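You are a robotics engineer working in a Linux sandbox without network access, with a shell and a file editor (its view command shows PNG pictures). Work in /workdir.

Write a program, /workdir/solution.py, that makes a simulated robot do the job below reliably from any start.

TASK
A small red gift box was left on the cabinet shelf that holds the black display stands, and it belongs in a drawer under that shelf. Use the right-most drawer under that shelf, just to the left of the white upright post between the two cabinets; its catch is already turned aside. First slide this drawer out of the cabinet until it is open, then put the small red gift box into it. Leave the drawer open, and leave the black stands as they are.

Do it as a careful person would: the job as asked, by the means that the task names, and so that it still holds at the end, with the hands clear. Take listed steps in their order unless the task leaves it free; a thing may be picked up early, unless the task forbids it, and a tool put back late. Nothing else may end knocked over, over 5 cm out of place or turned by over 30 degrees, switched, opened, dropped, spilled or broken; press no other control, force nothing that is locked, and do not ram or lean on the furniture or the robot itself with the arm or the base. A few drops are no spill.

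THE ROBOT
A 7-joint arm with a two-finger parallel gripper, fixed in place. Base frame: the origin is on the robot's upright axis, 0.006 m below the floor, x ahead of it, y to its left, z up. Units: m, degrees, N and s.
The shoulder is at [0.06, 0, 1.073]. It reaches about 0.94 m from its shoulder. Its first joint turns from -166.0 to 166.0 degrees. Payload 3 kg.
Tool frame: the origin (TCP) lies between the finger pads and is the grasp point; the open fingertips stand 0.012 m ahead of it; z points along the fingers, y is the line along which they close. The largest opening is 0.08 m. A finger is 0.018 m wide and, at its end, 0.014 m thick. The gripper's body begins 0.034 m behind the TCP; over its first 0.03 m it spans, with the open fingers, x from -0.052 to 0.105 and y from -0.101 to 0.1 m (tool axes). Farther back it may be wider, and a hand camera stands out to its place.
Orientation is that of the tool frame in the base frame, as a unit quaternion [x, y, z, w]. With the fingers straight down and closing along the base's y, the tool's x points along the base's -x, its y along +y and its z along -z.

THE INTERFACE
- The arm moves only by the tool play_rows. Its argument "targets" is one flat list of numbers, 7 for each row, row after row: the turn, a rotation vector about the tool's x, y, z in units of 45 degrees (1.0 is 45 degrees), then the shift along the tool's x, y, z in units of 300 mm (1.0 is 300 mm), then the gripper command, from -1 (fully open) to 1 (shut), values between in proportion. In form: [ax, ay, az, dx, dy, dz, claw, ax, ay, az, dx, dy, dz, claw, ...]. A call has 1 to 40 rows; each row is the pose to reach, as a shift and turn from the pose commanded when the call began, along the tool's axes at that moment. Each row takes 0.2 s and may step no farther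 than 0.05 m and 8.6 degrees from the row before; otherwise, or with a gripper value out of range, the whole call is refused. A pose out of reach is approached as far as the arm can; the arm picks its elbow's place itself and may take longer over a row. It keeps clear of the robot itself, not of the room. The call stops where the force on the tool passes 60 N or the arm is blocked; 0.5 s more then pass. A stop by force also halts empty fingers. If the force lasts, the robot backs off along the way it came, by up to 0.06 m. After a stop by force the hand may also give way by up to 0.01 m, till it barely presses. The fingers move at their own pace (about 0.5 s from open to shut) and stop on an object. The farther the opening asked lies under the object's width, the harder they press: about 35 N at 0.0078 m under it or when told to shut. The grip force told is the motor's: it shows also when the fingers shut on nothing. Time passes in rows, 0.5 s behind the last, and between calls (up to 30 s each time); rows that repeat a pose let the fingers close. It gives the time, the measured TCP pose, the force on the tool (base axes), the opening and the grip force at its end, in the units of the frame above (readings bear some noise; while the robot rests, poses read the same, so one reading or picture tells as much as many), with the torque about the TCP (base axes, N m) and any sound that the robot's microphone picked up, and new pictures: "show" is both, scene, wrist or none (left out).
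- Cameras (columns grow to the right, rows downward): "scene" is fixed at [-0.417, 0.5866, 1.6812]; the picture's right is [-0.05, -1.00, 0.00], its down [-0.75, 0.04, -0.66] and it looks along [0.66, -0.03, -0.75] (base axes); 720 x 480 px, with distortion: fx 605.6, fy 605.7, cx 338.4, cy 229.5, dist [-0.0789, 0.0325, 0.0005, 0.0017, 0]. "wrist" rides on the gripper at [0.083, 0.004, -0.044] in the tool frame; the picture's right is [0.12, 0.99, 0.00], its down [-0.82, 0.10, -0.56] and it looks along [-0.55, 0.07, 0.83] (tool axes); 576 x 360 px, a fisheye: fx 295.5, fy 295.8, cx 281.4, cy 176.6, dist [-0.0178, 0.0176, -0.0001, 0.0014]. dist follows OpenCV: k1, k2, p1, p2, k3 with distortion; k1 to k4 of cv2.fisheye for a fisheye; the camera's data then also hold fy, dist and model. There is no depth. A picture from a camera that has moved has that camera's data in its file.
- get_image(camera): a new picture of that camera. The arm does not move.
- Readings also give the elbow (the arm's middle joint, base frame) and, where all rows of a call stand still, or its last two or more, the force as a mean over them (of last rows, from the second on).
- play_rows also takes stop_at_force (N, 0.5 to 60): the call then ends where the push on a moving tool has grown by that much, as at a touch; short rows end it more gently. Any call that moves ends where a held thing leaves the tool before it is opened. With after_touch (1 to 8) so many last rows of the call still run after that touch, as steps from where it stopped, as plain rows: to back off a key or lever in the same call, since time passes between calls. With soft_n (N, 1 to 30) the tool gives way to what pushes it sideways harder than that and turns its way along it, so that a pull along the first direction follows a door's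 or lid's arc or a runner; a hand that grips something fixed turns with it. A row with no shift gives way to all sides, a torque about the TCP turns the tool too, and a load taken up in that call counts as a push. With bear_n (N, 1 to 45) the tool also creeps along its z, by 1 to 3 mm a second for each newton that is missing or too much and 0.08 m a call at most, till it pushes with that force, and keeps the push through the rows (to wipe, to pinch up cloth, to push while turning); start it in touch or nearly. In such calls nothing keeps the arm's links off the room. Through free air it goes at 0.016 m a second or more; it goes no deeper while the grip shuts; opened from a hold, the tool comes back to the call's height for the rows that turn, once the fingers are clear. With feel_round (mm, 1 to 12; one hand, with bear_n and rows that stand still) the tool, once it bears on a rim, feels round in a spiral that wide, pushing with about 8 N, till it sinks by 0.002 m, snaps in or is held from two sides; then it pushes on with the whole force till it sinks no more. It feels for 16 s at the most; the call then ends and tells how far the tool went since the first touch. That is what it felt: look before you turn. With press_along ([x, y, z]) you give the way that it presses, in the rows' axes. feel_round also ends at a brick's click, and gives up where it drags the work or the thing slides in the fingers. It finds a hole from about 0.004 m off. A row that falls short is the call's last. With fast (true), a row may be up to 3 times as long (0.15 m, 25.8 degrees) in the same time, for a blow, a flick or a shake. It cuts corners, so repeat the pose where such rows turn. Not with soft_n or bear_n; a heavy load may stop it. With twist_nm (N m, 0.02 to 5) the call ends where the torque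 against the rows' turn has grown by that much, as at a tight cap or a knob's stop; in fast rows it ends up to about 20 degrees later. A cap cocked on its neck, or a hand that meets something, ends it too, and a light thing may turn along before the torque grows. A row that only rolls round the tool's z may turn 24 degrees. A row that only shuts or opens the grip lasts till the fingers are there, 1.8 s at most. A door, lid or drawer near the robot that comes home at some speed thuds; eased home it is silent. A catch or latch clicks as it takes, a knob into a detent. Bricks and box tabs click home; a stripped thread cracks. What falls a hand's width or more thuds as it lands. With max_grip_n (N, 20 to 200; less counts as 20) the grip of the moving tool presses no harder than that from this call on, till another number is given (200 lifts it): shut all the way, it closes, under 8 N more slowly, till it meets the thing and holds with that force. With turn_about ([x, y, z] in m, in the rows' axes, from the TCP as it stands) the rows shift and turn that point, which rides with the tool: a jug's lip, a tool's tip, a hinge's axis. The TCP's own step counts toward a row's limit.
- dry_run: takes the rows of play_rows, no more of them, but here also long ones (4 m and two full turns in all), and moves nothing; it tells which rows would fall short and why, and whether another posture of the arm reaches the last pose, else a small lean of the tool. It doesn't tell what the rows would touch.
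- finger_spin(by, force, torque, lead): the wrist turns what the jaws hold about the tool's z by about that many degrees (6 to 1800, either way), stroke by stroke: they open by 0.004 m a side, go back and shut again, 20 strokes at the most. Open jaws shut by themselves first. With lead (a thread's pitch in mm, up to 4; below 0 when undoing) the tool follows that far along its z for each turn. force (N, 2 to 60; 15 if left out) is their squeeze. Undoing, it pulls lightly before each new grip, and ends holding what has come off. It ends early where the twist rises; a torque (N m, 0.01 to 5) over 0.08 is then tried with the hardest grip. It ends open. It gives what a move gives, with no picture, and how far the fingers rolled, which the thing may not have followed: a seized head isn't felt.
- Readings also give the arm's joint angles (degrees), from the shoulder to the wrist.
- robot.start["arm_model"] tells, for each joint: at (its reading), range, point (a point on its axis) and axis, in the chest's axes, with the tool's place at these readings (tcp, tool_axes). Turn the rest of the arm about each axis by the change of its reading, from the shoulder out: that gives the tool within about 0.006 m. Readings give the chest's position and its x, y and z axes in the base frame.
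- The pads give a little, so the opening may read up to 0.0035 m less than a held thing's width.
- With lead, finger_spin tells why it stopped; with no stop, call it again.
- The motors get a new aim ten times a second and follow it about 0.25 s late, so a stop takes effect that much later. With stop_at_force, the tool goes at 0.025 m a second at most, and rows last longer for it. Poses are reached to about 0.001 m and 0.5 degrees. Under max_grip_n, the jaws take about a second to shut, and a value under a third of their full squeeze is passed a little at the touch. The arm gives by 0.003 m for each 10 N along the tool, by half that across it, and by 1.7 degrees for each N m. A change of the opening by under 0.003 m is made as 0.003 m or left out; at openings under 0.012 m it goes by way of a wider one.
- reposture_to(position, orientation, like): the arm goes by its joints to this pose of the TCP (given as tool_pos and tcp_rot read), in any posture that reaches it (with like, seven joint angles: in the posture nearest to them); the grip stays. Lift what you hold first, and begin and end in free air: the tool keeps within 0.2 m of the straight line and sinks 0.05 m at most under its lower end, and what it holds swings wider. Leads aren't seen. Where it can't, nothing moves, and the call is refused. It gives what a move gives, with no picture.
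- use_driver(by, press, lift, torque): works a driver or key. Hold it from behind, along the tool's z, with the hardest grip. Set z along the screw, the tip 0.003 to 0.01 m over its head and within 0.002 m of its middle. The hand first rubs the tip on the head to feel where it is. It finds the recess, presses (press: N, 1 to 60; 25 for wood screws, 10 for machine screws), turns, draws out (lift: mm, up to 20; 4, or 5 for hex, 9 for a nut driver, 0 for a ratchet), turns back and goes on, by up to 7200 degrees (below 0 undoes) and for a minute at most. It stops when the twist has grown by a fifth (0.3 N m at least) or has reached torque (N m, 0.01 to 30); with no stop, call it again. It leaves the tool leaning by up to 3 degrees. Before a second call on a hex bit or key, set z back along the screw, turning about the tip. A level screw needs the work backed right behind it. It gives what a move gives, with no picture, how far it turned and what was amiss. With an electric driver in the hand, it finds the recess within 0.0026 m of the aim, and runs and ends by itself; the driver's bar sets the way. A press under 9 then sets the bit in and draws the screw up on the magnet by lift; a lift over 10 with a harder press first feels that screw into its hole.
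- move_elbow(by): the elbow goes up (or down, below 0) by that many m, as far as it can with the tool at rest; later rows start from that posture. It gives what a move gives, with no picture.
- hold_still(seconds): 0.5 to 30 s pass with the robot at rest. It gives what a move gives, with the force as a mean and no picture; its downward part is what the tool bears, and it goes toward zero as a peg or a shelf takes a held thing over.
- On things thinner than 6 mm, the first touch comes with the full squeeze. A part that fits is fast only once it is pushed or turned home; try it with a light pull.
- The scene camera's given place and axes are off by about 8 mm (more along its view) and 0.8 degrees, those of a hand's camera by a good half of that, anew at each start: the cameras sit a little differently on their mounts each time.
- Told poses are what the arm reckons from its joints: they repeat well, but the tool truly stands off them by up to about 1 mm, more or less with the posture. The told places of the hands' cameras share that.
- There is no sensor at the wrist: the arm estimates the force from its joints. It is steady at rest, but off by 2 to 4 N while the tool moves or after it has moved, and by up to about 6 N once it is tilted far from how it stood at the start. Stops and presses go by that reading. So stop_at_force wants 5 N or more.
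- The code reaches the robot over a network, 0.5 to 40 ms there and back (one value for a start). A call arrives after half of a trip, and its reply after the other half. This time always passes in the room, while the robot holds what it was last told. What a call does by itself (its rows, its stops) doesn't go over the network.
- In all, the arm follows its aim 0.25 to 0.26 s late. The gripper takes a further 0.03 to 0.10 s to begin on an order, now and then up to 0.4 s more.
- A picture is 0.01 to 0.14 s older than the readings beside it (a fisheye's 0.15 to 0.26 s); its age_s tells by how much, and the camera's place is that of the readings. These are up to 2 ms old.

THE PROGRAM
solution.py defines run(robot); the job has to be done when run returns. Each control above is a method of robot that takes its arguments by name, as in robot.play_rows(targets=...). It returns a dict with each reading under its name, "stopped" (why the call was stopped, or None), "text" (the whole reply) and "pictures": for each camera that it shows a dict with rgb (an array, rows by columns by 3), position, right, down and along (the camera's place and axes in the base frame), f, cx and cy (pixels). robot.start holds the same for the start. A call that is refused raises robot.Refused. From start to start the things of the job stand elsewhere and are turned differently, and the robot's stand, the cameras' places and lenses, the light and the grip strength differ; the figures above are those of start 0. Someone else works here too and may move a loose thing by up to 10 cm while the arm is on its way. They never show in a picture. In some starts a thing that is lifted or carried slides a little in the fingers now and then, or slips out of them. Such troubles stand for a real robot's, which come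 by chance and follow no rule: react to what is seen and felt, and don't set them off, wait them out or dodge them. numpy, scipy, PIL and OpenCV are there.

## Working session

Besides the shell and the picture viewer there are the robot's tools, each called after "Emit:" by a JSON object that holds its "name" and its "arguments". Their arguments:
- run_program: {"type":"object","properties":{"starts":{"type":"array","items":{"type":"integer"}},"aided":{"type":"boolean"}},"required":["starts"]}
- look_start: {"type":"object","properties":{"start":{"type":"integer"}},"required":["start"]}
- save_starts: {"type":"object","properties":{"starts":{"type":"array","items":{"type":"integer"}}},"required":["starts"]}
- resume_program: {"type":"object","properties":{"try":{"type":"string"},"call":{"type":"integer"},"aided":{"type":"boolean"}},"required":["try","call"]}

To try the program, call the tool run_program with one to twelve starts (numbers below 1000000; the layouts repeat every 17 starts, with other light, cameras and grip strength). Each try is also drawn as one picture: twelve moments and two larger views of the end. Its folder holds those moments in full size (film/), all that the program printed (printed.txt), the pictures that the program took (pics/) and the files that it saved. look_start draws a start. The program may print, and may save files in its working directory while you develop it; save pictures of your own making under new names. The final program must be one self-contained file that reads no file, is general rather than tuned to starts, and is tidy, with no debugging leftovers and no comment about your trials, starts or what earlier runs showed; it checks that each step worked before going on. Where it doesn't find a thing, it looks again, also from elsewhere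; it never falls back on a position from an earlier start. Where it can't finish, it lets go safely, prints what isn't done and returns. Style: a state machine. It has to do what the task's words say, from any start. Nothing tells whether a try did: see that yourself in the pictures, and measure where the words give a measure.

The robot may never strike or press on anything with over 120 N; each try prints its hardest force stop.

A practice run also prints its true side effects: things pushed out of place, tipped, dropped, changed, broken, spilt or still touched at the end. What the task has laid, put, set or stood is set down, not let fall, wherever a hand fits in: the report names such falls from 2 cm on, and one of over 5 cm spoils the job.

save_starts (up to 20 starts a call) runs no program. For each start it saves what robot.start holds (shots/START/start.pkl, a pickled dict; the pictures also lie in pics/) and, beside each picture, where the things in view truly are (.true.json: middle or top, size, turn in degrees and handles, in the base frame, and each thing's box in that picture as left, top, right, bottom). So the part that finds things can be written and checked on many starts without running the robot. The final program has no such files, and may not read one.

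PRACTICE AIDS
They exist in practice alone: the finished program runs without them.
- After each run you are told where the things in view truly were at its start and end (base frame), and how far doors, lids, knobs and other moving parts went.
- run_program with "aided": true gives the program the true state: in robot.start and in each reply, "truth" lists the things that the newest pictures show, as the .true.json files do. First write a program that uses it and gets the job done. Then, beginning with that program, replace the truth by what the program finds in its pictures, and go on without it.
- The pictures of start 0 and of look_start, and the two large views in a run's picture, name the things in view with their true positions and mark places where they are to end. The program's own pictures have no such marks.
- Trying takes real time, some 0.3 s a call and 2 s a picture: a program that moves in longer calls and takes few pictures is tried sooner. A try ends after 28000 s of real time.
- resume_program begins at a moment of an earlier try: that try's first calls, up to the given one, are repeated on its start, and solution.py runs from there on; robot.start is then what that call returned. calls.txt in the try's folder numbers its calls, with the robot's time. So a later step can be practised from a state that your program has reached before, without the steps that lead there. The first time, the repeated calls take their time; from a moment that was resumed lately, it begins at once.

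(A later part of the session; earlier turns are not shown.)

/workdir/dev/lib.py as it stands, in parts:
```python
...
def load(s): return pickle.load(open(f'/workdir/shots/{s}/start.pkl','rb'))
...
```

Emit:
{"name": "run_program", "arguments": {"starts": [150,151,152,153,154,155,156,157,158,159,160,161]}}

```text
start 150: the program ran to its end; ended at 107 s after 67 calls; force stops 0; side effects: none; picture: runs/025_start150/film.png
truly, at the start (base frame, m): short cabinet fourth drawer middle [0.774, 0.23, 0.829], slid to 0.0 (shut 0.0, open 0.236); gift box middle [0.713, 0.385, 1.001], turned -82.0 degrees; picture frame middle [0.826, -0.1, 1.273], turned -92.0 degrees; picture frame middle [0.826, -0.102, 1.242], turned -92.0 degrees; picture frame middle [0.828, -0.101, 1.253], turned -93.0 degrees; picture frame middle [0.828, -0.103, 1.263], turned -93.0 degrees; picture frame middle [0.827, -0.103, 1.294], turned -93.0 degrees; picture frame middle [0.829, -0.103, 1.283], turned -93.0 degrees; picture frame middle [0.828, -0.102, 1.304], turned -92.0 degrees; picture frame middle [0.828, -0.103, 1.314], turned -93.0 degrees; bag of wadding middle [0.716, -0.008, 0.985]; plate easel middle [0.79, 0.232, 1.303], turned -103.0 degrees; picture frame middle [0.829, -0.103, 1.325], turned -93.0 degrees; picture frame middle [0.828, -0.101, 1.335], turned -93.0 degrees; picture frame middle [0.828, -0.101, 1.345], turned -92.0 degrees; picture frame middle [0.829, -0.102, 1.356], turned -93.0 degrees
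truly, at the end (base frame, m): short cabinet fourth drawer middle [0.539, 0.242, 0.829], slid to 0.2352 (shut 0.0, open 0.236); gift box middle [0.551, 0.196, 0.843], turned -142.0 degrees; short cabinet fourth drawer top [0.562, 0.24, 0.796], turned -93.0 degrees; short cabinet fourth drawer catch middle [0.648, 0.197, 0.935], turned to 90.0 degrees (shut 0.0, open 90.0); leather purse middle [0.601, 0.289, 0.835], turned -91.0 degrees; leather purse middle [0.502, 0.294, 0.804], turned -93.0 degrees; leather purse middle [0.598, 0.291, 0.819], turned -91.0 degrees; leather purse middle [0.599, 0.288, 0.804], turned -92.0 degrees; display stand middle [0.782, 0.235, 0.995], turned -89.0 degrees; plate easel middle [0.79, 0.232, 1.303], turned -103.0 degrees; short cabinet third drawer catch middle [0.665, 0.514, 0.896], turned to -0.0 degrees (shut 0.0, open 90.0); display stand middle [0.798, 0.414, 0.995], turned -94.0 degrees; brass wall plate middle [0.786, 0.233, 1.349], turned -103.0 degrees; bag of wadding middle [0.716, -0.008, 0.985]; display stand middle [0.878, 0.23, 0.995], turned -93.0 degrees; display stand middle [0.883, 0.406, 0.995], turned -93.0 degrees
truly, parts that move: short cabinet fourth drawer slides from 0 (shut) to 236 (open) mm: 0 at the start, 0 to 236.1 on the way, 235.2 at the end; short cabinet fourth drawer catch turns from 0 (shut) to 90 (open) degrees: 90 at the start, 90 to 90 on the way, 90 at the end; short cabinet third drawer catch turns from 0 (shut) to 90 (open) degrees: -0 at the start, -0 to -0 on the way, -0 at the end; short cabinet third drawer slides from 0 (shut) to 236 (open) mm: 0 at the start, 0 to 0 on the way, 0 at the end; long cabinet first drawer catch turns from 0 (shut) to 90 (open) degrees: -0 at the start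, -0 to -0 on the way, -0 at the end; long cabinet first drawer slides from 0 (shut) to 236 (open) mm: 0 at the start, 0 to 0 on the way, 0 at the end
Done: the drawer is 100% open and the box is in it.

start 151: the program ran to its end; ended at 113 s after 75 calls; force stops 0; side effects: red box was dropped, not set down; gift box was let fall 17 cm into its place; picture: runs/025_start151/film.png
truly, at the start (base frame, m): short cabinet fourth drawer middle [0.477, 0.641, 0.921], slid to 0.0 (shut 0.0, open 0.261); gift box middle [0.365, 0.642, 1.111], turned 26.0 degrees; bag of wadding middle [0.614, 0.407, 1.094]; long cabinet first drawer catch middle [0.608, 0.282, 0.995], turned to -0.0 degrees (shut 0.0, open 90.0); picture frame middle [0.773, 0.416, 1.378], turned -48.0 degrees; picture frame middle [0.774, 0.419, 1.39], turned -49.0 degrees; picture frame middle [0.775, 0.417, 1.401], turned -49.0 degrees; picture frame middle [0.772, 0.417, 1.413], turned -48.0 degrees; picture frame middle [0.777, 0.417, 1.424], turned -49.0 degrees; short cabinet fourth drawer catch middle [0.403, 0.519, 1.038], turned to 90.0 degrees (shut 0.0, open 90.0); long cabinet first glass door middle [0.829, 0.089, 1.363], slid to -0.0 (shut 0.0, open 0.815); film roll middle [0.815, 0.432, 1.282], turned -52.0 degrees; plate easel middle [0.489, 0.655, 1.446], turned -59.0 degrees; display stand middle [0.478, 0.608, 1.101], turned -50.0 degrees; long cabinet second glass door middle [0.848, 0.046, 1.363], slid to 0.8025 (shut 0.0, open 0.825); roll cradle middle [0.817, 0.435, 1.145], turned -52.0 degrees
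truly, at the end (base frame, m): short cabinet fourth drawer middle [0.281, 0.47, 0.921], slid to 0.2598 (shut 0.0, open 0.261); gift box middle [0.207, 0.514, 0.943], turned -134.0 degrees; short cabinet fourth drawer top [0.301, 0.487, 0.885], turned -49.0 degrees; short cabinet fourth drawer catch middle [0.403, 0.519, 1.038], turned to 90.0 degrees (shut 0.0, open 90.0); leather purse middle [0.284, 0.548, 0.928], turned -43.0 degrees; leather purse middle [0.211, 0.484, 0.893], turned -49.0 degrees; leather purse middle [0.291, 0.555, 0.911], turned -47.0 degrees; display stand middle [0.478, 0.608, 1.101], turned -50.0 degrees; leather purse middle [0.293, 0.554, 0.893], turned -48.0 degrees; display stand middle [0.353, 0.756, 1.101], turned -50.0 degrees; plate easel middle [0.489, 0.655, 1.446], turned -59.0 degrees; short cabinet third drawer catch middle [0.172, 0.784, 0.995], turned to -0.0 degrees (shut 0.0, open 90.0); brass wall plate middle [0.484, 0.652, 1.496], turned -59.0 degrees; bag of wadding middle [0.614, 0.407, 1.094]
truly, parts that move: short cabinet fourth drawer slides from 0 (shut) to 261 (open) mm: 0 at the start, 0 to 261.1 on the way, 259.8 at the end; long cabinet first drawer catch turns from 0 (shut) to 90 (open) degrees: -0 at the start, -0 to -0 on the way, -0 at the end; short cabinet fourth drawer catch turns from 0 (shut) to 90 (open) degrees: 90 at the start, 90 to 90 on the way, 90 at the end; long cabinet first glass door slides from 0 (shut) to 815 (open) mm: -0 at the start, -0 to -0 on the way, -0 at the end; long cabinet second glass door slides from 0 (shut) to 825 (open) mm: 802.5 at the start, 802.5 to 802.5 on the way, 802.5 at the end; short cabinet third drawer catch turns from 0 (shut) to 90 (open) degrees: -0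 at the start, -0 to -0 on the way, -0 at the end; short cabinet third drawer slides from 0 (shut) to 261 (open) mm: 0 at the start, 0 to 0 on the way, 0 at the end; long cabinet first drawer slides from 0 (shut) to 261 (open) mm: 0 at the start, 0 to 0 on the way, 0 at the end
CARRY: a move was stopped: stopped in row 7: the held thing left the tool; the commanded pose is now the measured one
FIND_BOX: no red box is on the shelf
Done: the drawer is 100% open and the box is in it.

start 152: the program ran to its end; ended at 107 s after 67 calls; force stops 0; side effects: none; picture: runs/025_start152/film.png
truly, at the start (base frame, m): short cabinet fourth drawer middle [0.892, -0.374, 0.821], slid to 0.0 (shut 0.0, open 0.233); gift box middle [0.785, -0.213, 0.992], turned 19.0 degrees
truly, at the end (base frame, m): short cabinet fourth drawer middle [0.662, -0.398, 0.821], slid to 0.2316 (shut 0.0, open 0.233); gift box middle [0.719, -0.432, 0.835], turned 8.0 degrees; short cabinet fourth drawer top [0.685, -0.396, 0.789], turned -84.0 degrees; short cabinet fourth drawer catch middle [0.776, -0.425, 0.925], turned to 90.0 degrees (shut 0.0, open 90.0); leather purse middle [0.716, -0.342, 0.827], turned -82.0 degrees; leather purse middle [0.618, -0.353, 0.796], turned -84.0 degrees; leather purse middle [0.712, -0.341, 0.812], turned -82.0 degrees; display stand middle [0.888, -0.368, 0.982], turned -95.0 degrees; leather purse middle [0.714, -0.343, 0.796], turned -83.0 degrees; plate easel middle [0.908, -0.369, 1.288], turned -94.0 degrees; display stand middle [0.878, -0.189, 0.982], turned -79.0 degrees; short cabinet third drawer catch middle [0.743, -0.114, 0.887], turned to -0.0 degrees (shut 0.0, open 90.0); brass wall plate middle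 [0.904, -0.369, 1.333], turned -94.0 degrees; bag of wadding middle [0.873, -0.614, 0.975]; display stand middle [0.985, -0.358, 0.982], turned -87.0 degrees; display stand middle [0.968, -0.183, 0.982], turned -78.0 degrees
truly, parts that move: short cabinet fourth drawer slides from 0 (shut) to 233 (open) mm: 0 at the start, 0 to 232.7 on the way, 231.6 at the end; short cabinet fourth drawer catch turns from 0 (shut) to 90 (open) degrees: 90 at the start, 90 to 90 on the way, 90 at the end; short cabinet third drawer catch turns from 0 (shut) to 90 (open) degrees: -0 at the start, -0 to -0 on the way, -0 at the end; short cabinet third drawer slides from 0 (shut) to 233 (open) mm: 0 at the start, 0 to 0 on the way, 0 at the end; long cabinet first drawer catch turns from 0 (shut) to 90 (open) degrees: -0 at the start, -0 to -0 on the way, -0 at the end; long cabinet first drawer slides from 0 (shut) to 233 (open) mm: 0 at the start, 0 to 0 on the way, 0 at the end
Done: the drawer is 99% open and the box is in it.

start 153: the program ran to its end; ended at 121 s after 76 calls; force stops 0; side effects: none; picture: runs/025_start153/film.png
truly, at the start (base frame, m): short cabinet fourth drawer middle [0.244, 0.738, 0.826], slid to 0.0 (shut 0.0, open 0.232); gift box middle [0.115, 0.796, 0.995], turned 40.0 degrees; long cabinet first glass door middle [0.567, 0.255, 1.218], slid to -0.0 (shut 0.0, open 0.724); bag of wadding middle [0.37, 0.533, 0.98]; long cabinet first drawer catch middle [0.367, 0.422, 0.892], turned to -0.0 degrees (shut 0.0, open 90.0); long cabinet second glass door middle [0.571, 0.232, 1.218], slid to 0.7334 (shut 0.0, open 0.733); picture frame middle [0.511, 0.544, 1.232], turned -47.0 degrees; picture frame middle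 [0.511, 0.547, 1.243], turned -48.0 degrees; picture frame middle [0.513, 0.545, 1.253], turned -48.0 degrees; picture frame middle [0.51, 0.545, 1.263], turned -47.0 degrees; picture frame middle [0.514, 0.545, 1.273], turned -48.0 degrees; picture frame middle [0.513, 0.544, 1.283], turned -48.0 degrees; picture frame middle [0.513, 0.546, 1.293], turned -47.0 degrees; film roll middle [0.537, 0.57, 1.147], turned -50.0 degrees; long cabinet second drawer catch middle [0.544, 0.226, 0.892], turned to -0.0 degrees (shut 0.0, open 90.0); roll cradle middle [0.54, 0.572, 1.025], turned -50.0 degrees
truly, at the end (base frame, m): short cabinet fourth drawer middle [0.072, 0.583, 0.826], slid to 0.2318 (shut 0.0, open 0.232); gift box middle [0.124, 0.56, 0.84], turned -10.0 degrees; short cabinet fourth drawer top [0.089, 0.598, 0.794], turned -48.0 degrees; short cabinet fourth drawer catch middle [0.18, 0.628, 0.93], turned to 90.0 degrees (shut 0.0, open 90.0); leather purse middle [0.082, 0.659, 0.832], turned -46.0 degrees; leather purse middle [0.01, 0.593, 0.801], turned -48.0 degrees; leather purse middle [0.079, 0.658, 0.817], turned -46.0 degrees; leather purse middle [0.082, 0.657, 0.801], turned -47.0 degrees; plate easel middle [0.254, 0.751, 1.292], turned -58.0 degrees; polish bottle middle [0.018, 0.896, 1.0], turned -93.0 degrees; display stand middle [0.259, 0.765, 0.991], turned -49.0 degrees; short cabinet third drawer catch middle [-0.03, 0.86, 0.892], turned to -0.0 degrees (shut 0.0, open 90.0); display stand middle [0.145, 0.895, 0.991], turned -49.0 degrees; brass wall plate middle [0.25, 0.749, 1.337], turned -58.0 degrees; bag of wadding middle [0.37, 0.533, 0.98]; display stand middle [0.323, 0.819, 0.991], turned -48.0 degrees
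truly, parts that move: short cabinet fourth drawer slides from 0 (shut) to 232 (open) mm: 0 at the start, 0 to 232.1 on the way, 231.8 at the end; long cabinet first glass door slides from 0 (shut) to 724 (open) mm: -0 at the start, -0 to -0 on the way, -0 at the end; long cabinet first drawer catch turns from 0 (shut) to 90 (open) degrees: -0 at the start, -0 to -0 on the way, -0 at the end; long cabinet second glass door slides from 0 (shut) to 733 (open) mm: 733.4 at the start, 733.4 to 733.4 on the way, 733.4 at the end; long cabinet second drawer catch turns from 0 (shut) to 90 (open) degrees: -0 at the start, -0 to -0 on the way, -0 at the end; short cabinet fourth drawer catch turns from 0 (shut) to 90 (open) degrees: 90 at the start, 90 to 90 on the way, 90 at the end; short cabinet third drawer catch turns from 0 (shut) to 90 (open) degrees: -0 at the start, -0 to -0 on the way, -0 at the end; short cabinet third drawer slides from 0 (shut) to 232 (open) mm: 0 at the start, 0 to 0 on the way, 0 at the end
Done: the drawer is 100% open and the box is in it.

start 154: the program ran to its end; ended at 141 s after 83 calls; force stops 0; side effects: none; picture: runs/025_start154/film.png
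truly, at the start (base frame, m): short cabinet fourth drawer middle [0.6, 0.473, 0.945], slid to 0.0 (shut 0.0, open 0.27); gift box middle [0.381, 0.552, 1.144], turned 9.0 degrees; short cabinet fourth drawer catch middle [0.529, 0.343, 1.066], turned to 90.0 degrees (shut 0.0, open 90.0); copper tumbler middle [0.645, 0.4, 1.133], turned 94.0 degrees; plate easel middle [0.611, 0.488, 1.487], turned -56.0 degrees; bag of wadding middle [0.754, 0.238, 1.124]; brass wall plate middle [0.607, 0.485, 1.539], turned -56.0 degrees; display stand middle [0.537, 0.502, 1.134], turned -45.0 degrees; long cabinet first drawer catch middle [0.754, 0.109, 1.021], turned to -0.0 degrees (shut 0.0, open 90.0)
truly, at the end (base frame, m): short cabinet fourth drawer middle [0.405, 0.286, 0.945], slid to 0.2698 (shut 0.0, open 0.27); gift box middle [0.473, 0.242, 0.961], turned 40.0 degrees; short cabinet fourth drawer top [0.425, 0.304, 0.907], turned -46.0 degrees; short cabinet fourth drawer catch middle [0.529, 0.343, 1.066], turned to 90.0 degrees (shut 0.0, open 90.0); leather purse middle [0.415, 0.375, 0.952], turned -44.0 degrees; leather purse middle [0.333, 0.296, 0.916], turned -46.0 degrees; display stand middle [0.537, 0.502, 1.134], turned -45.0 degrees; leather purse middle [0.411, 0.374, 0.934], turned -45.0 degrees; copper tumbler middle [0.645, 0.4, 1.133], turned 94.0 degrees; leather purse middle [0.414, 0.373, 0.916], turned -45.0 degrees; plate easel middle [0.611, 0.488, 1.487], turned -56.0 degrees; short cabinet third drawer catch middle [0.278, 0.605, 1.021], turned to -0.0 degrees (shut 0.0, open 90.0); display stand middle [0.404, 0.65, 1.134], turned -47.0 degrees
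truly, parts that move: short cabinet fourth drawer slides from 0 (shut) to 270 (open) mm: 0 at the start, 0 to 269.9 on the way, 269.8 at the end; short cabinet fourth drawer catch turns from 0 (shut) to 90 (open) degrees: 90 at the start, 90 to 90 on the way, 90 at the end; long cabinet first drawer catch turns from 0 (shut) to 90 (open) degrees: -0 at the start, -0 to -0 on the way, -0 at the end; short cabinet third drawer catch turns from 0 (shut) to 90 (open) degrees: -0 at the start, -0 to -0 on the way, -0 at the end; short cabinet third drawer slides from 0 (shut) to 270 (open) mm: 0 at the start, 0 to 0 on the way, 0 at the end; long cabinet first drawer slides from 0 (shut) to 270 (open) mm: 0 at the start, 0 to 0 on the way, 0 at the end
Done: the drawer is 100% open and the box is in it.

start 155: the program ran to its end; ended at 112 s after 70 calls; force stops 0; side effects: none; picture: runs/025_start155/film.png
truly, at the start (base frame, m): short cabinet fourth drawer middle [0.491, -0.631, 0.841], slid to 0.0 (shut 0.0, open 0.24); gift box middle [0.52, -0.441, 1.019], turned 54.0 degrees; short cabinet third drawer catch middle [0.608, -0.344, 0.909], turned to -0.0 degrees (shut 0.0, open 90.0); display stand middle [0.652, -0.453, 1.009], turned -137.0 degrees; display stand middle [0.513, -0.569, 1.009], turned -139.0 degrees; display stand middle [0.772, -0.328, 1.009], turned -141.0 degrees; plate easel middle [0.505, -0.641, 1.323], turned -146.0 degrees; short cabinet fourth drawer catch middle [0.375, -0.568, 0.949], turned to 90.0 degrees (shut 0.0, open 90.0); display stand middle [0.71, -0.517, 1.009], turned -136.0 degrees; brass wall plate middle [0.502, -0.637, 1.369], turned -146.0 degrees; short cabinet second glass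 door middle [0.874, -0.14, 1.246], slid to 0.4683 (shut 0.0, open 0.48); display stand middle [0.573, -0.645, 1.009], turned -137.0 degrees; display stand middle [0.835, -0.406, 1.009], turned -134.0 degrees; short cabinet third drawer middle [0.695, -0.434, 0.841], slid to 0.0 (shut 0.0, open 0.24)
truly, at the end (base frame, m): short cabinet fourth drawer middle [0.326, -0.46, 0.841], slid to 0.2376 (shut 0.0, open 0.24); gift box middle [0.304, -0.506, 0.855], turned -5.0 degrees; short cabinet fourth drawer top [0.343, -0.477, 0.807], turned -136.0 degrees; short cabinet fourth drawer catch middle [0.375, -0.568, 0.949], turned to 90.0 degrees (shut 0.0, open 90.0); display stand middle [0.513, -0.569, 1.009], turned -139.0 degrees; leather purse middle [0.405, -0.468, 0.847], turned -134.0 degrees; leather purse middle [0.335, -0.395, 0.815], turned -136.0 degrees; leather purse middle [0.404, -0.465, 0.831], turned -134.0 degrees; leather purse middle [0.403, -0.467, 0.815], turned -135.0 degrees; plate easel middle [0.505, -0.641, 1.323], turned -146.0 degrees; short cabinet third drawer catch middle [0.608, -0.344, 0.909], turned to -0.0 degrees (shut 0.0, open 90.0); display stand middle [0.652, -0.453, 1.009], turned -137.0 degrees; display stand middle [0.573, -0.645, 1.009], turned -137.0 degrees; bag of wadding middle [0.283, -0.767, 1.0]; brass wall plate middle [0.502, -0.637, 1.369], turned -146.0 degrees; display stand middle [0.71, -0.517, 1.009], turned -136.0 degrees
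truly, parts that move: short cabinet fourth drawer slides from 0 (shut) to 240 (open) mm: 0 at the start, 0 to 239.8 on the way, 237.6 at the end; short cabinet third drawer catch turns from 0 (shut) to 90 (open) degrees: -0 at the start, -0 to -0 on the way, -0 at the end; short cabinet fourth drawer catch turns from 0 (shut) to 90 (open) degrees: 90 at the start, 90 to 90 on the way, 90 at the end; short cabinet second glass door slides from 0 (shut) to 480 (open) mm: 468.3 at the start, 468.3 to 468.3 on the way, 468.3 at the end; short cabinet third drawer slides from 0 (shut) to 240 (open) mm: 0 at the start, 0 to 0 on the way, 0 at the end; long cabinet first drawer catch turns from 0 (shut) to 90 (open) degrees: -0 at the start, -0 to -0 on the way, -0 at the end; long cabinet first drawer slides from 0 (shut) to 240 (open) mm: 0 at the start, 0 to 0 on the way, 0 at the end
Done: the drawer is 99% open and the box is in it.

start 156: the program ran to its end; ended at 105 s after 64 calls; force stops 0; side effects: none; picture: runs/025_start156/film.png
truly, at the start (base frame, m): short cabinet fourth drawer middle [0.362, 0.787, 0.823], slid to 0.0 (shut 0.0, open 0.23); gift box middle [0.269, 0.757, 0.992], turned -157.0 degrees; plate easel middle [0.372, 0.8, 1.285], turned -56.0 degrees; brass wall plate middle [0.368, 0.798, 1.329], turned -56.0 degrees; short cabinet fourth drawer catch middle [0.303, 0.676, 0.926], turned to 90.0 degrees (shut 0.0, open 90.0); bag of wadding middle [0.495, 0.588, 0.975]; display stand middle [0.378, 0.74, 0.981], turned -46.0 degrees; picture frame middle [0.635, 0.605, 1.226], turned -45.0 degrees; picture frame middle [0.633, 0.606, 1.256], turned -45.0 degrees; picture frame middle [0.635, 0.607, 1.236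], turned -45.0 degrees; picture frame middle [0.636, 0.606, 1.246], turned -46.0 degrees; picture frame middle [0.636, 0.605, 1.276], turned -45.0 degrees; picture frame middle [0.637, 0.606, 1.266], turned -46.0 degrees; long cabinet first drawer catch middle [0.496, 0.478, 0.888], turned to -0.0 degrees (shut 0.0, open 90.0); display stand middle [0.438, 0.804, 0.981], turned -44.0 degrees; display stand middle [0.257, 0.872, 0.981], turned -47.0 degrees
truly, at the end (base frame, m): short cabinet fourth drawer middle [0.199, 0.627, 0.823], slid to 0.229 (shut 0.0, open 0.23); gift box middle [0.249, 0.611, 0.837], turned -178.0 degrees; short cabinet fourth drawer top [0.215, 0.643, 0.79], turned -46.0 degrees; short cabinet fourth drawer catch middle [0.303, 0.676, 0.926], turned to 90.0 degrees (shut 0.0, open 90.0); leather purse middle [0.206, 0.703, 0.828], turned -43.0 degrees; leather purse middle [0.136, 0.635, 0.798], turned -45.0 degrees; leather purse middle [0.203, 0.702, 0.813], turned -44.0 degrees; display stand middle [0.378, 0.74, 0.981], turned -46.0 degrees; leather purse middle [0.205, 0.701, 0.798], turned -44.0 degrees; display stand middle [0.257, 0.872, 0.981], turned -47.0 degrees; plate easel middle [0.372, 0.8, 1.285], turned -56.0 degrees; short cabinet third drawer catch middle [0.086, 0.897, 0.888], turned to -0.0 degrees (shut 0.0, open 90.0); bag of wadding middle [0.495, 0.588, 0.975]; display stand middle [0.438, 0.804, 0.981], turned -44.0 degrees; brass wall plate middle [0.368, 0.798, 1.329], turned -56.0 degrees; display stand middle [0.319, 0.931, 0.981], turned -49.0 degrees
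truly, parts that move: short cabinet fourth drawer slides from 0 (shut) to 230 (open) mm: 0 at the start, 0 to 229 on the way, 229 at the end; short cabinet fourth drawer catch turns from 0 (shut) to 90 (open) degrees: 90 at the start, 90 to 90 on the way, 90 at the end; long cabinet first drawer catch turns from 0 (shut) to 90 (open) degrees: -0 at the start, -0 to -0 on the way, -0 at the end; short cabinet third drawer catch turns from 0 (shut) to 90 (open) degrees: -0 at the start, -0 to -0 on the way, -0 at the end; short cabinet third drawer slides from 0 (shut) to 230 (open) mm: 0 at the start, 0 to 0 on the way, 0 at the end; long cabinet first drawer slides from 0 (shut) to 230 (open) mm: 0 at the start, 0 to 0 on the way, 0 at the end
Done: the drawer is 99% open and the box is in it.

start 157: the program ran to its end; ended at 113 s after 70 calls; force stops 0; side effects: none; picture: runs/025_start157/film.png
truly, at the start (base frame, m): short cabinet fourth drawer middle [0.49, 0.732, 0.821], slid to 0.0 (shut 0.0, open 0.233); gift box middle [0.331, 0.661, 0.991], turned 92.0 degrees; short cabinet second glass door middle [-0.073, 0.669, 1.215], slid to 0.4164 (shut 0.0, open 0.466); display stand middle [0.076, 0.718, 0.982], turned 15.0 degrees; display stand middle [0.242, 0.722, 0.982], turned 2.0 degrees; short cabinet third drawer catch middle [0.211, 0.621, 0.887], turned to -0.0 degrees (shut 0.0, open 90.0); short cabinet first glass door middle [-0.19, 0.662, 1.215], slid to 0.0 (shut 0.0, open 0.513); print box middle [0.058, 0.836, 1.336], turned -2.0 degrees; short cabinet second drawer catch middle [-0.064, 0.632, 0.887], turned to -0.0 degrees (shut 0.0, open 90.0); plate easel middle [0.488, 0.748, 1.289], turned -12.0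 degrees; display stand middle [0.086, 0.821, 0.982], turned 12.0 degrees; display stand middle [0.249, 0.815, 0.982], turned -4.0 degrees; display stand middle [-0.092, 0.737, 0.982], turned -1.0 degrees; brass wall plate middle [0.487, 0.744, 1.334], turned -12.0 degrees
truly, at the end (base frame, m): short cabinet fourth drawer middle [0.481, 0.499, 0.821], slid to 0.2327 (shut 0.0, open 0.233); gift box middle [0.539, 0.516, 0.835], turned 32.0 degrees; short cabinet fourth drawer top [0.482, 0.522, 0.788], turned -2.0 degrees; short cabinet fourth drawer catch middle [0.524, 0.609, 0.925], turned to 90.0 degrees (shut 0.0, open 90.0); leather purse middle [0.433, 0.56, 0.827], turned 0.0 degrees; leather purse middle [0.429, 0.462, 0.796], turned -2.0 degrees; display stand middle [0.425, 0.712, 0.982], turned -4.0 degrees; leather purse middle [0.432, 0.557, 0.811], turned -1.0 degrees; leather purse middle [0.434, 0.558, 0.796], turned -1.0 degrees; plate easel middle [0.488, 0.748, 1.289], turned -12.0 degrees; short cabinet third drawer catch middle [0.211, 0.621, 0.887], turned to -0.0 degrees (shut 0.0, open 90.0); display stand middle [0.242, 0.722, 0.982], turned 2.0 degrees; bag of wadding middle [0.726, 0.678, 0.975]; brass wall plate middle [0.487, 0.744, 1.334], turned -12.0 degrees; display stand middle [0.426, 0.806, 0.982], turned -7.0 degrees; long cabinet first drawer catch middle [0.803, 0.597, 0.887], turned to -0.0 degrees (shut 0.0, open 90.0)
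truly, parts that move: short cabinet fourth drawer slides from 0 (shut) to 233 (open) mm: 0 at the start, 0 to 233 on the way, 232.7 at the end; short cabinet second glass door slides from 0 (shut) to 466 (open) mm: 416.4 at the start, 416.4 to 416.4 on the way, 416.4 at the end; short cabinet third drawer catch turns from 0 (shut) to 90 (open) degrees: -0 at the start, -0 to -0 on the way, -0 at the end; short cabinet first glass door slides from 0 (shut) to 513 (open) mm: 0 at the start, 0 to 0 on the way, 0 at the end; short cabinet second drawer catch turns from 0 (shut) to 90 (open) degrees: -0 at the start, -0 to -0 on the way, -0 at the end; short cabinet fourth drawer catch turns from 0 (shut) to 90 (open) degrees: 90 at the start, 90 to 90 on the way, 90 at the end; short cabinet third drawer slides from 0 (shut) to 233 (open) mm: 0 at the start, 0 to 0 on the way, 0 at the end; long cabinet first drawer catch turns from 0 (shut) to 90 (open) degrees: -0 at the start, -0 to -0 on the way, -0 at the end
Done: the drawer is 100% open and the box is in it.

start 158: the program ran to its end; ended at 138 s after 83 calls; force stops 0; side effects: none; picture: runs/025_start158/film.png
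truly, at the start (base frame, m): short cabinet fourth drawer middle [0.336, 0.699, 0.925], slid to 0.0 (shut 0.0, open 0.259); gift box middle [0.196, 0.675, 1.117], turned -83.0 degrees; bag of wadding middle [0.506, 0.49, 1.097]; picture frame middle [0.661, 0.523, 1.379], turned -40.0 degrees; picture frame middle [0.661, 0.526, 1.391], turned -40.0 degrees; hand bell middle [0.363, 0.627, 1.143], turned -67.0 degrees; long cabinet first drawer catch middle [0.519, 0.367, 0.999], turned to -0.0 degrees (shut 0.0, open 90.0); picture frame middle [0.663, 0.525, 1.402], turned -40.0 degrees; picture frame middle [0.659, 0.525, 1.413], turned -40.0 degrees; picture frame middle [0.664, 0.525, 1.425], turned -40.0 degrees; picture frame middle [0.662, 0.524, 1.436], turned -40.0 degrees; picture frame middle [0.663, 0.526, 1.447], turned -40.0 degrees; short cabinet fourth drawer catch middle [0.281, 0.568, 1.042], turned to 90.0 degrees (shut 0.0, open 90.0); film roll middle [0.696, 0.549, 1.283], turned -41.0 degrees; picture frame middle [0.664, 0.525, 1.459], turned -40.0 degrees; picture frame middle [0.664, 0.526, 1.47], turned -40.0 degrees
truly, at the end (base frame, m): short cabinet fourth drawer middle [0.169, 0.501, 0.925], slid to 0.2594 (shut 0.0, open 0.259); gift box middle [0.234, 0.485, 0.941], turned -94.0 degrees; short cabinet fourth drawer top [0.185, 0.521, 0.889], turned -40.0 degrees; short cabinet fourth drawer catch middle [0.281, 0.568, 1.042], turned to 90.0 degrees (shut 0.0, open 90.0); leather purse middle [0.169, 0.587, 0.932], turned -38.0 degrees; hand bell middle [0.363, 0.627, 1.143], turned -67.0 degrees; leather purse middle [0.098, 0.504, 0.898], turned -40.0 degrees; display stand middle [0.262, 0.734, 1.106], turned -41.0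 degrees; leather purse middle [0.165, 0.586, 0.915], turned -39.0 degrees; leather purse middle [0.168, 0.585, 0.898], turned -39.0 degrees; plate easel middle [0.345, 0.715, 1.446], turned -50.0 degrees; short cabinet third drawer catch middle [0.015, 0.793, 0.999], turned to -0.0 degrees (shut 0.0, open 90.0); display stand middle [0.122, 0.856, 1.106], turned -38.0 degrees; brass wall plate middle [0.341, 0.712, 1.496], turned -50.0 degrees; display stand middle [0.325, 0.804, 1.106], turned -40.0 degrees; bag of wadding middle [0.506, 0.49, 1.097]
truly, parts that move: short cabinet fourth drawer slides from 0 (shut) to 259 (open) mm: 0 at the start, 0 to 259.5 on the way, 259.4 at the end; long cabinet first drawer catch turns from 0 (shut) to 90 (open) degrees: -0 at the start, -0 to -0 on the way, -0 at the end; short cabinet fourth drawer catch turns from 0 (shut) to 90 (open) degrees: 90 at the start, 90 to 90 on the way, 90 at the end; short cabinet third drawer catch turns from 0 (shut) to 90 (open) degrees: -0 at the start, -0 to -0 on the way, -0 at the end; short cabinet third drawer slides from 0 (shut) to 259 (open) mm: 0 at the start, 0 to 0 on the way, 0 at the end; long cabinet first drawer slides from 0 (shut) to 259 (open) mm: 0 at the start, 0 to 0 on the way, 0 at the end
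Done: the drawer is 100% open and the box is in it.

start 159: the program ran to its end; ended at 113 s after 66 calls; force stops 0; side effects: none; picture: runs/025_start159/film.png
truly, at the start (base frame, m): short cabinet fourth drawer middle [0.531, -0.618, 0.917], slid to 0.0 (shut 0.0, open 0.261); gift box middle [0.522, -0.513, 1.107], turned 165.0 degrees; short cabinet fourth drawer catch middle [0.398, -0.565, 1.034], turned to 90.0 degrees (shut 0.0, open 90.0)
truly, at the end (base frame, m): short cabinet fourth drawer middle [0.33, -0.454, 0.917], slid to 0.2597 (shut 0.0, open 0.261); gift box middle [0.29, -0.515, 0.933], turned -135.0 degrees; short cabinet fourth drawer top [0.35, -0.47, 0.881], turned -129.0 degrees; short cabinet fourth drawer catch middle [0.398, -0.565, 1.034], turned to 90.0 degrees (shut 0.0, open 90.0); paper tube middle [0.609, -0.391, 1.172], turned 27.0 degrees; leather purse middle [0.416, -0.452, 0.924], turned -127.0 degrees; leather purse middle [0.331, -0.383, 0.89], turned -129.0 degrees; leather purse middle [0.415, -0.449, 0.907], turned -127.0 degrees; leather purse middle [0.414, -0.452, 0.89], turned -128.0 degrees; plate easel middle [0.547, -0.627, 1.441], turned -139.0 degrees; display stand middle [0.553, -0.622, 1.098], turned -130.0 degrees; short cabinet third drawer catch middle [0.62, -0.293, 0.991], turned to -0.0 degrees (shut 0.0, open 90.0); display stand middle [0.675, -0.477, 1.098], turned -130.0 degrees; brass wall plate middle [0.544, -0.623, 1.491], turned -139.0 degrees; bag of wadding middle [0.325, -0.793, 1.09]
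truly, parts that move: short cabinet fourth drawer slides from 0 (shut) to 261 (open) mm: 0 at the start, 0 to 260.7 on the way, 259.7 at the end; short cabinet fourth drawer catch turns from 0 (shut) to 90 (open) degrees: 90 at the start, 90 to 90 on the way, 90 at the end; short cabinet third drawer catch turns from 0 (shut) to 90 (open) degrees: -0 at the start, -0 to -0 on the way, -0 at the end; short cabinet third drawer slides from 0 (shut) to 261 (open) mm: 0 at the start, 0 to 0 on the way, 0 at the end; long cabinet first drawer catch turns from 0 (shut) to 90 (open) degrees: -0 at the start, -0 to -0 on the way, -0 at the end; long cabinet first drawer slides from 0 (shut) to 261 (open) mm: 0 at the start, 0 to 0 on the way, 0 at the end
Done: the drawer is 100% open and the box is in it.

start 160: the program ran to its end; ended at 112 s after 69 calls; force stops 0; side effects: none; picture: runs/025_start160/film.png
truly, at the start (base frame, m): short cabinet fourth drawer middle [0.232, 0.777, 0.903], slid to 0.0 (shut 0.0, open 0.258); gift box middle [0.113, 0.691, 1.093], turned 64.0 degrees; plate easel middle [0.231, 0.795, 1.421], turned -15.0 degrees; brass wall plate middle [0.229, 0.79, 1.471], turned -15.0 degrees; short cabinet fourth drawer catch middle [0.264, 0.639, 1.019], turned to 90.0 degrees (shut 0.0, open 90.0); display stand middle [0.177, 0.76, 1.084], turned -5.0 degrees; display stand middle [-0.012, 0.776, 1.084], turned 0.0 degrees
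truly, at the end (base frame, m): short cabinet fourth drawer middle [0.212, 0.521, 0.903], slid to 0.2562 (shut 0.0, open 0.258); gift box middle [0.273, 0.534, 0.919], turned 33.0 degrees; short cabinet fourth drawer top [0.214, 0.547, 0.868], turned -5.0 degrees; short cabinet fourth drawer catch middle [0.264, 0.639, 1.019], turned to 90.0 degrees (shut 0.0, open 90.0); leather purse middle [0.162, 0.591, 0.91], turned -2.0 degrees; leather purse middle [0.153, 0.483, 0.876], turned -4.0 degrees; display stand middle [0.177, 0.76, 1.084], turned -5.0 degrees; leather purse middle [0.16, 0.588, 0.893], turned -3.0 degrees; leather purse middle [0.163, 0.589, 0.876], turned -3.0 degrees; plate easel middle [0.231, 0.795, 1.421], turned -15.0 degrees; display stand middle [-0.012, 0.776, 1.084], turned 0.0 degrees; short cabinet third drawer catch middle [-0.082, 0.667, 0.976], turned to -0.0 degrees (shut 0.0, open 90.0); brass wall plate middle [0.229, 0.79, 1.471], turned -15.0 degrees; display stand middle [0.184, 0.86, 1.084], turned -1.0 degrees; bag of wadding middle [0.491, 0.706, 1.074]
truly, parts that move: short cabinet fourth drawer slides from 0 (shut) to 258 (open) mm: 0 at the start, 0 to 257.8 on the way, 256.2 at the end; short cabinet fourth drawer catch turns from 0 (shut) to 90 (open) degrees: 90 at the start, 90 to 90 on the way, 90 at the end; short cabinet third drawer catch turns from 0 (shut) to 90 (open) degrees: -0 at the start, -0 to -0 on the way, -0 at the end; short cabinet third drawer slides from 0 (shut) to 258 (open) mm: 0 at the start, 0 to 0 on the way, 0 at the end; long cabinet first drawer catch turns from 0 (shut) to 90 (open) degrees: -0 at the start, -0 to -0 on the way, -0 at the end; long cabinet first drawer slides from 0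 (shut) to 258 (open) mm: 0 at the start, 0 to 0 on the way, 0 at the end
Done: the drawer is 99% open and the box is in it.

start 161: the program ran to its end; ended at 122 s after 74 calls; force stops 0; side effects: none; picture: runs/025_start161/film.png
truly, at the start (base frame, m): short cabinet fourth drawer middle [0.478, 0.715, 0.827], slid to 0.0 (shut 0.0, open 0.236); gift box middle [0.295, 0.783, 1.001], turned -79.0 degrees; long cabinet first glass door middle [0.828, 0.239, 1.226], slid to -0.0 (shut 0.0, open 0.737); long cabinet second glass door middle [0.834, 0.215, 1.226], slid to 0.7465 (shut 0.0, open 0.746); long cabinet first drawer catch middle [0.617, 0.399, 0.894], turned to -0.0 degrees (shut 0.0, open 90.0); bag of wadding middle [0.615, 0.513, 0.983]; long cabinet second drawer catch middle [0.806, 0.209, 0.894], turned to -0.0 degrees (shut 0.0, open 90.0); picture frame middle [0.758, 0.53, 1.24], turned -45.0 degrees; picture frame middle [0.759, 0.533, 1.251], turned -45.0 degrees; picture frame middle [0.76, 0.531, 1.261], turned -45.0 degrees; picture frame middle [0.757, 0.531, 1.271], turned -45.0 degrees; picture frame middle [0.761, 0.532, 1.282], turned -46.0 degrees; picture frame middle [0.76, 0.53, 1.292], turned -45.0 degrees; picture frame middle [0.761, 0.532, 1.302], turned -45.0 degrees; picture frame middle [0.761, 0.532, 1.313], turned -45.0 degrees; picture frame middle [0.761, 0.532, 1.323], turned -45.0 degrees
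truly, at the end (base frame, m): short cabinet fourth drawer middle [0.311, 0.55, 0.827], slid to 0.2353 (shut 0.0, open 0.236); gift box middle [0.376, 0.55, 0.841], turned -178.0 degrees; short cabinet fourth drawer top [0.327, 0.567, 0.794], turned -45.0 degrees; short cabinet fourth drawer catch middle [0.418, 0.601, 0.933], turned to 90.0 degrees (shut 0.0, open 90.0); polish bottle middle [0.437, 0.666, 1.006], turned -97.0 degrees; leather purse middle [0.318, 0.628, 0.833], turned -43.0 degrees; leather purse middle [0.247, 0.558, 0.802], turned -45.0 degrees; leather purse middle [0.315, 0.627, 0.817], turned -44.0 degrees; leather purse middle [0.317, 0.626, 0.802], turned -44.0 degrees; plate easel middle [0.488, 0.729, 1.301], turned -55.0 degrees; display stand middle [0.492, 0.737, 0.988], turned -62.0 degrees; short cabinet third drawer catch middle [0.194, 0.827, 0.894], turned to -0.0 degrees (shut 0.0, open 90.0); bag of wadding middle [0.615, 0.513, 0.983]; display stand middle [0.364, 0.866, 0.988], turned -69.0 degrees; brass wall plate middle [0.484, 0.727, 1.347], turned -55.0 degrees; display stand middle [0.557, 0.808, 0.988], turned -51.0 degrees
truly, parts that move: short cabinet fourth drawer slides from 0 (shut) to 236 (open) mm: 0 at the start, 0 to 236.1 on the way, 235.3 at the end; long cabinet first glass door slides from 0 (shut) to 737 (open) mm: -0 at the start, -0 to -0 on the way, -0 at the end; long cabinet second glass door slides from 0 (shut) to 746 (open) mm: 746.5 at the start, 746.5 to 746.5 on the way, 746.5 at the end; long cabinet first drawer catch turns from 0 (shut) to 90 (open) degrees: -0 at the start, -0 to -0 on the way, -0 at the end; long cabinet second drawer catch turns from 0 (shut) to 90 (open) degrees: -0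 at the start, -0 to -0 on the way, -0 at the end; short cabinet fourth drawer catch turns from 0 (shut) to 90 (open) degrees: 90 at the start, 90 to 90 on the way, 90 at the end; short cabinet third drawer catch turns from 0 (shut) to 90 (open) degrees: -0 at the start, -0 to -0 on the way, -0 at the end; short cabinet third drawer slides from 0 (shut) to 236 (open) mm: 0 at the start, 0 to 0 on the way, 0 at the end
Done: the drawer is 100% open and the box is in it.
```

View /workdir/runs/025_start151/film.png

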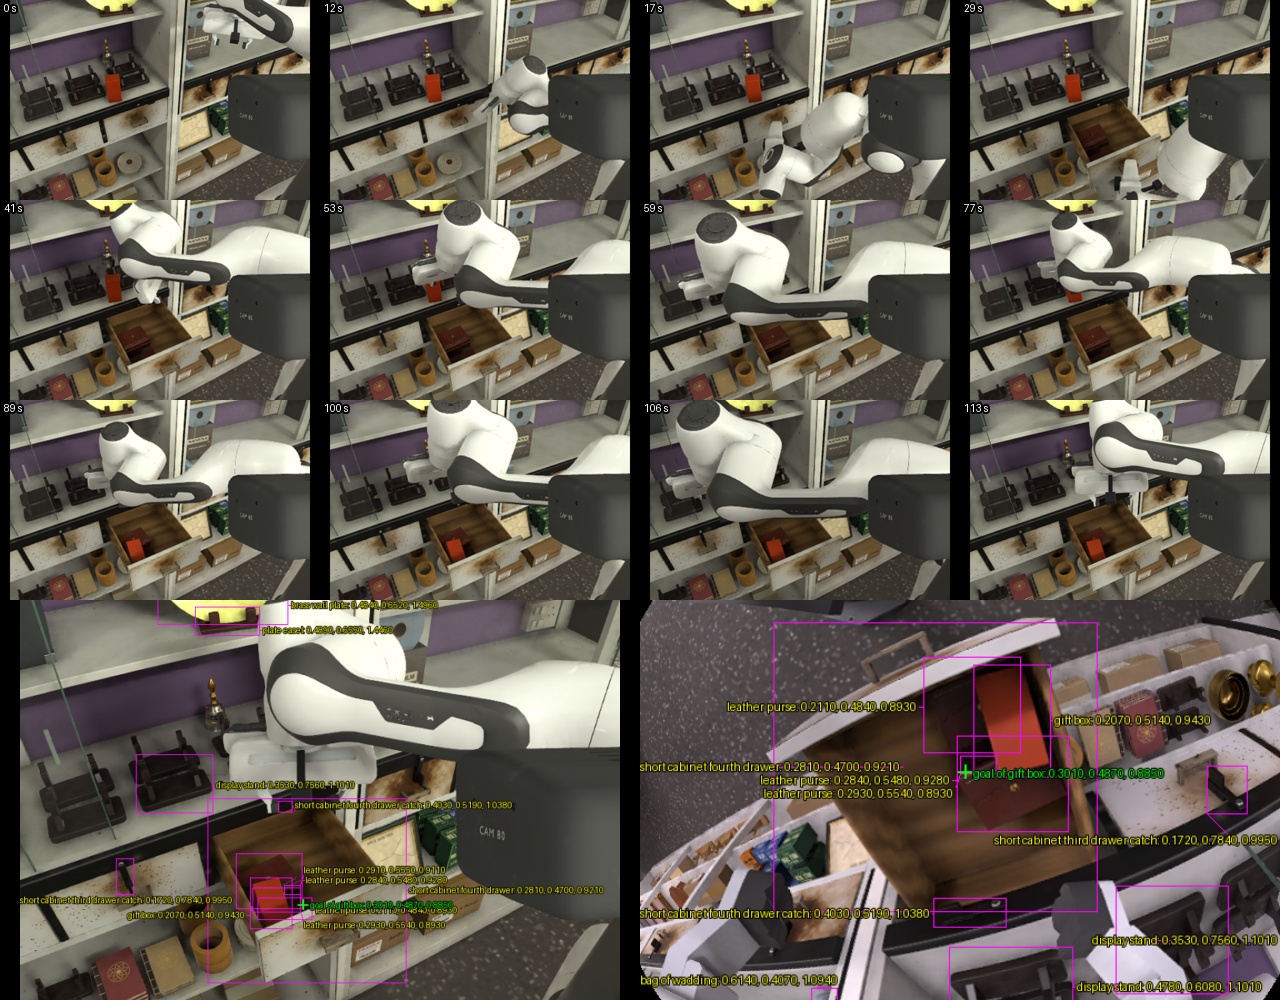

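```bash
cd /workdir && cp solution.py dev/solution_v25.py && sed -n 44,62p runs/025_start151/calls.txt | tr '\n' ';'; python3 - <<'EOF'
import cv2,numpy as np,json,glob
fs=sorted(glob.glob('runs/025_start151/pics/*wrist.png'))[-12:-8]
ims=[]
for f in fs:
    im=cv2.imread(f); cv2.putText(im,f[-13:-10],(8,24),0,.8,(0,255,255),2); ims.append(im); print(f[-13:],json.load(open(f[:-3]+'json'))['position'])
cv2.imwrite('dev/m0.png',cv2.resize(np.vstack([np.hstack(ims[i:i+2]) for i in (0,2)]),None,fx=.75,fy=.75,interpolation=cv2.INTER_AREA))
EOF
```

```text
44 76.3 s play_rows;45 77.0 s play_rows;46 79.2 s play_rows;47 79.9 s play_rows;48 81.3 s play_rows;49 82.0 s play_rows;50 83.4 s play_rows;51 84.2 s play_rows;52 85.5 s play_rows;53 86.2 s play_rows;54 88.5 s play_rows;55 89.8 s play_rows;56 91.8 s play_rows;57 93.3 s play_rows;58 94.9 s reposture_to;59 95.6 s play_rows;60 96.3 s play_rows;61 97.5 s play_rows;62 98.2 s play_rows;059_wrist.png [0.275, 0.6, 1.1529]
061_wrist.png [0.2746, 0.6009, 1.1532]
064_wrist.png [0.2744, 0.5999, 1.1878]
066_wrist.png [0.2658, 0.5917, 1.1889]
```

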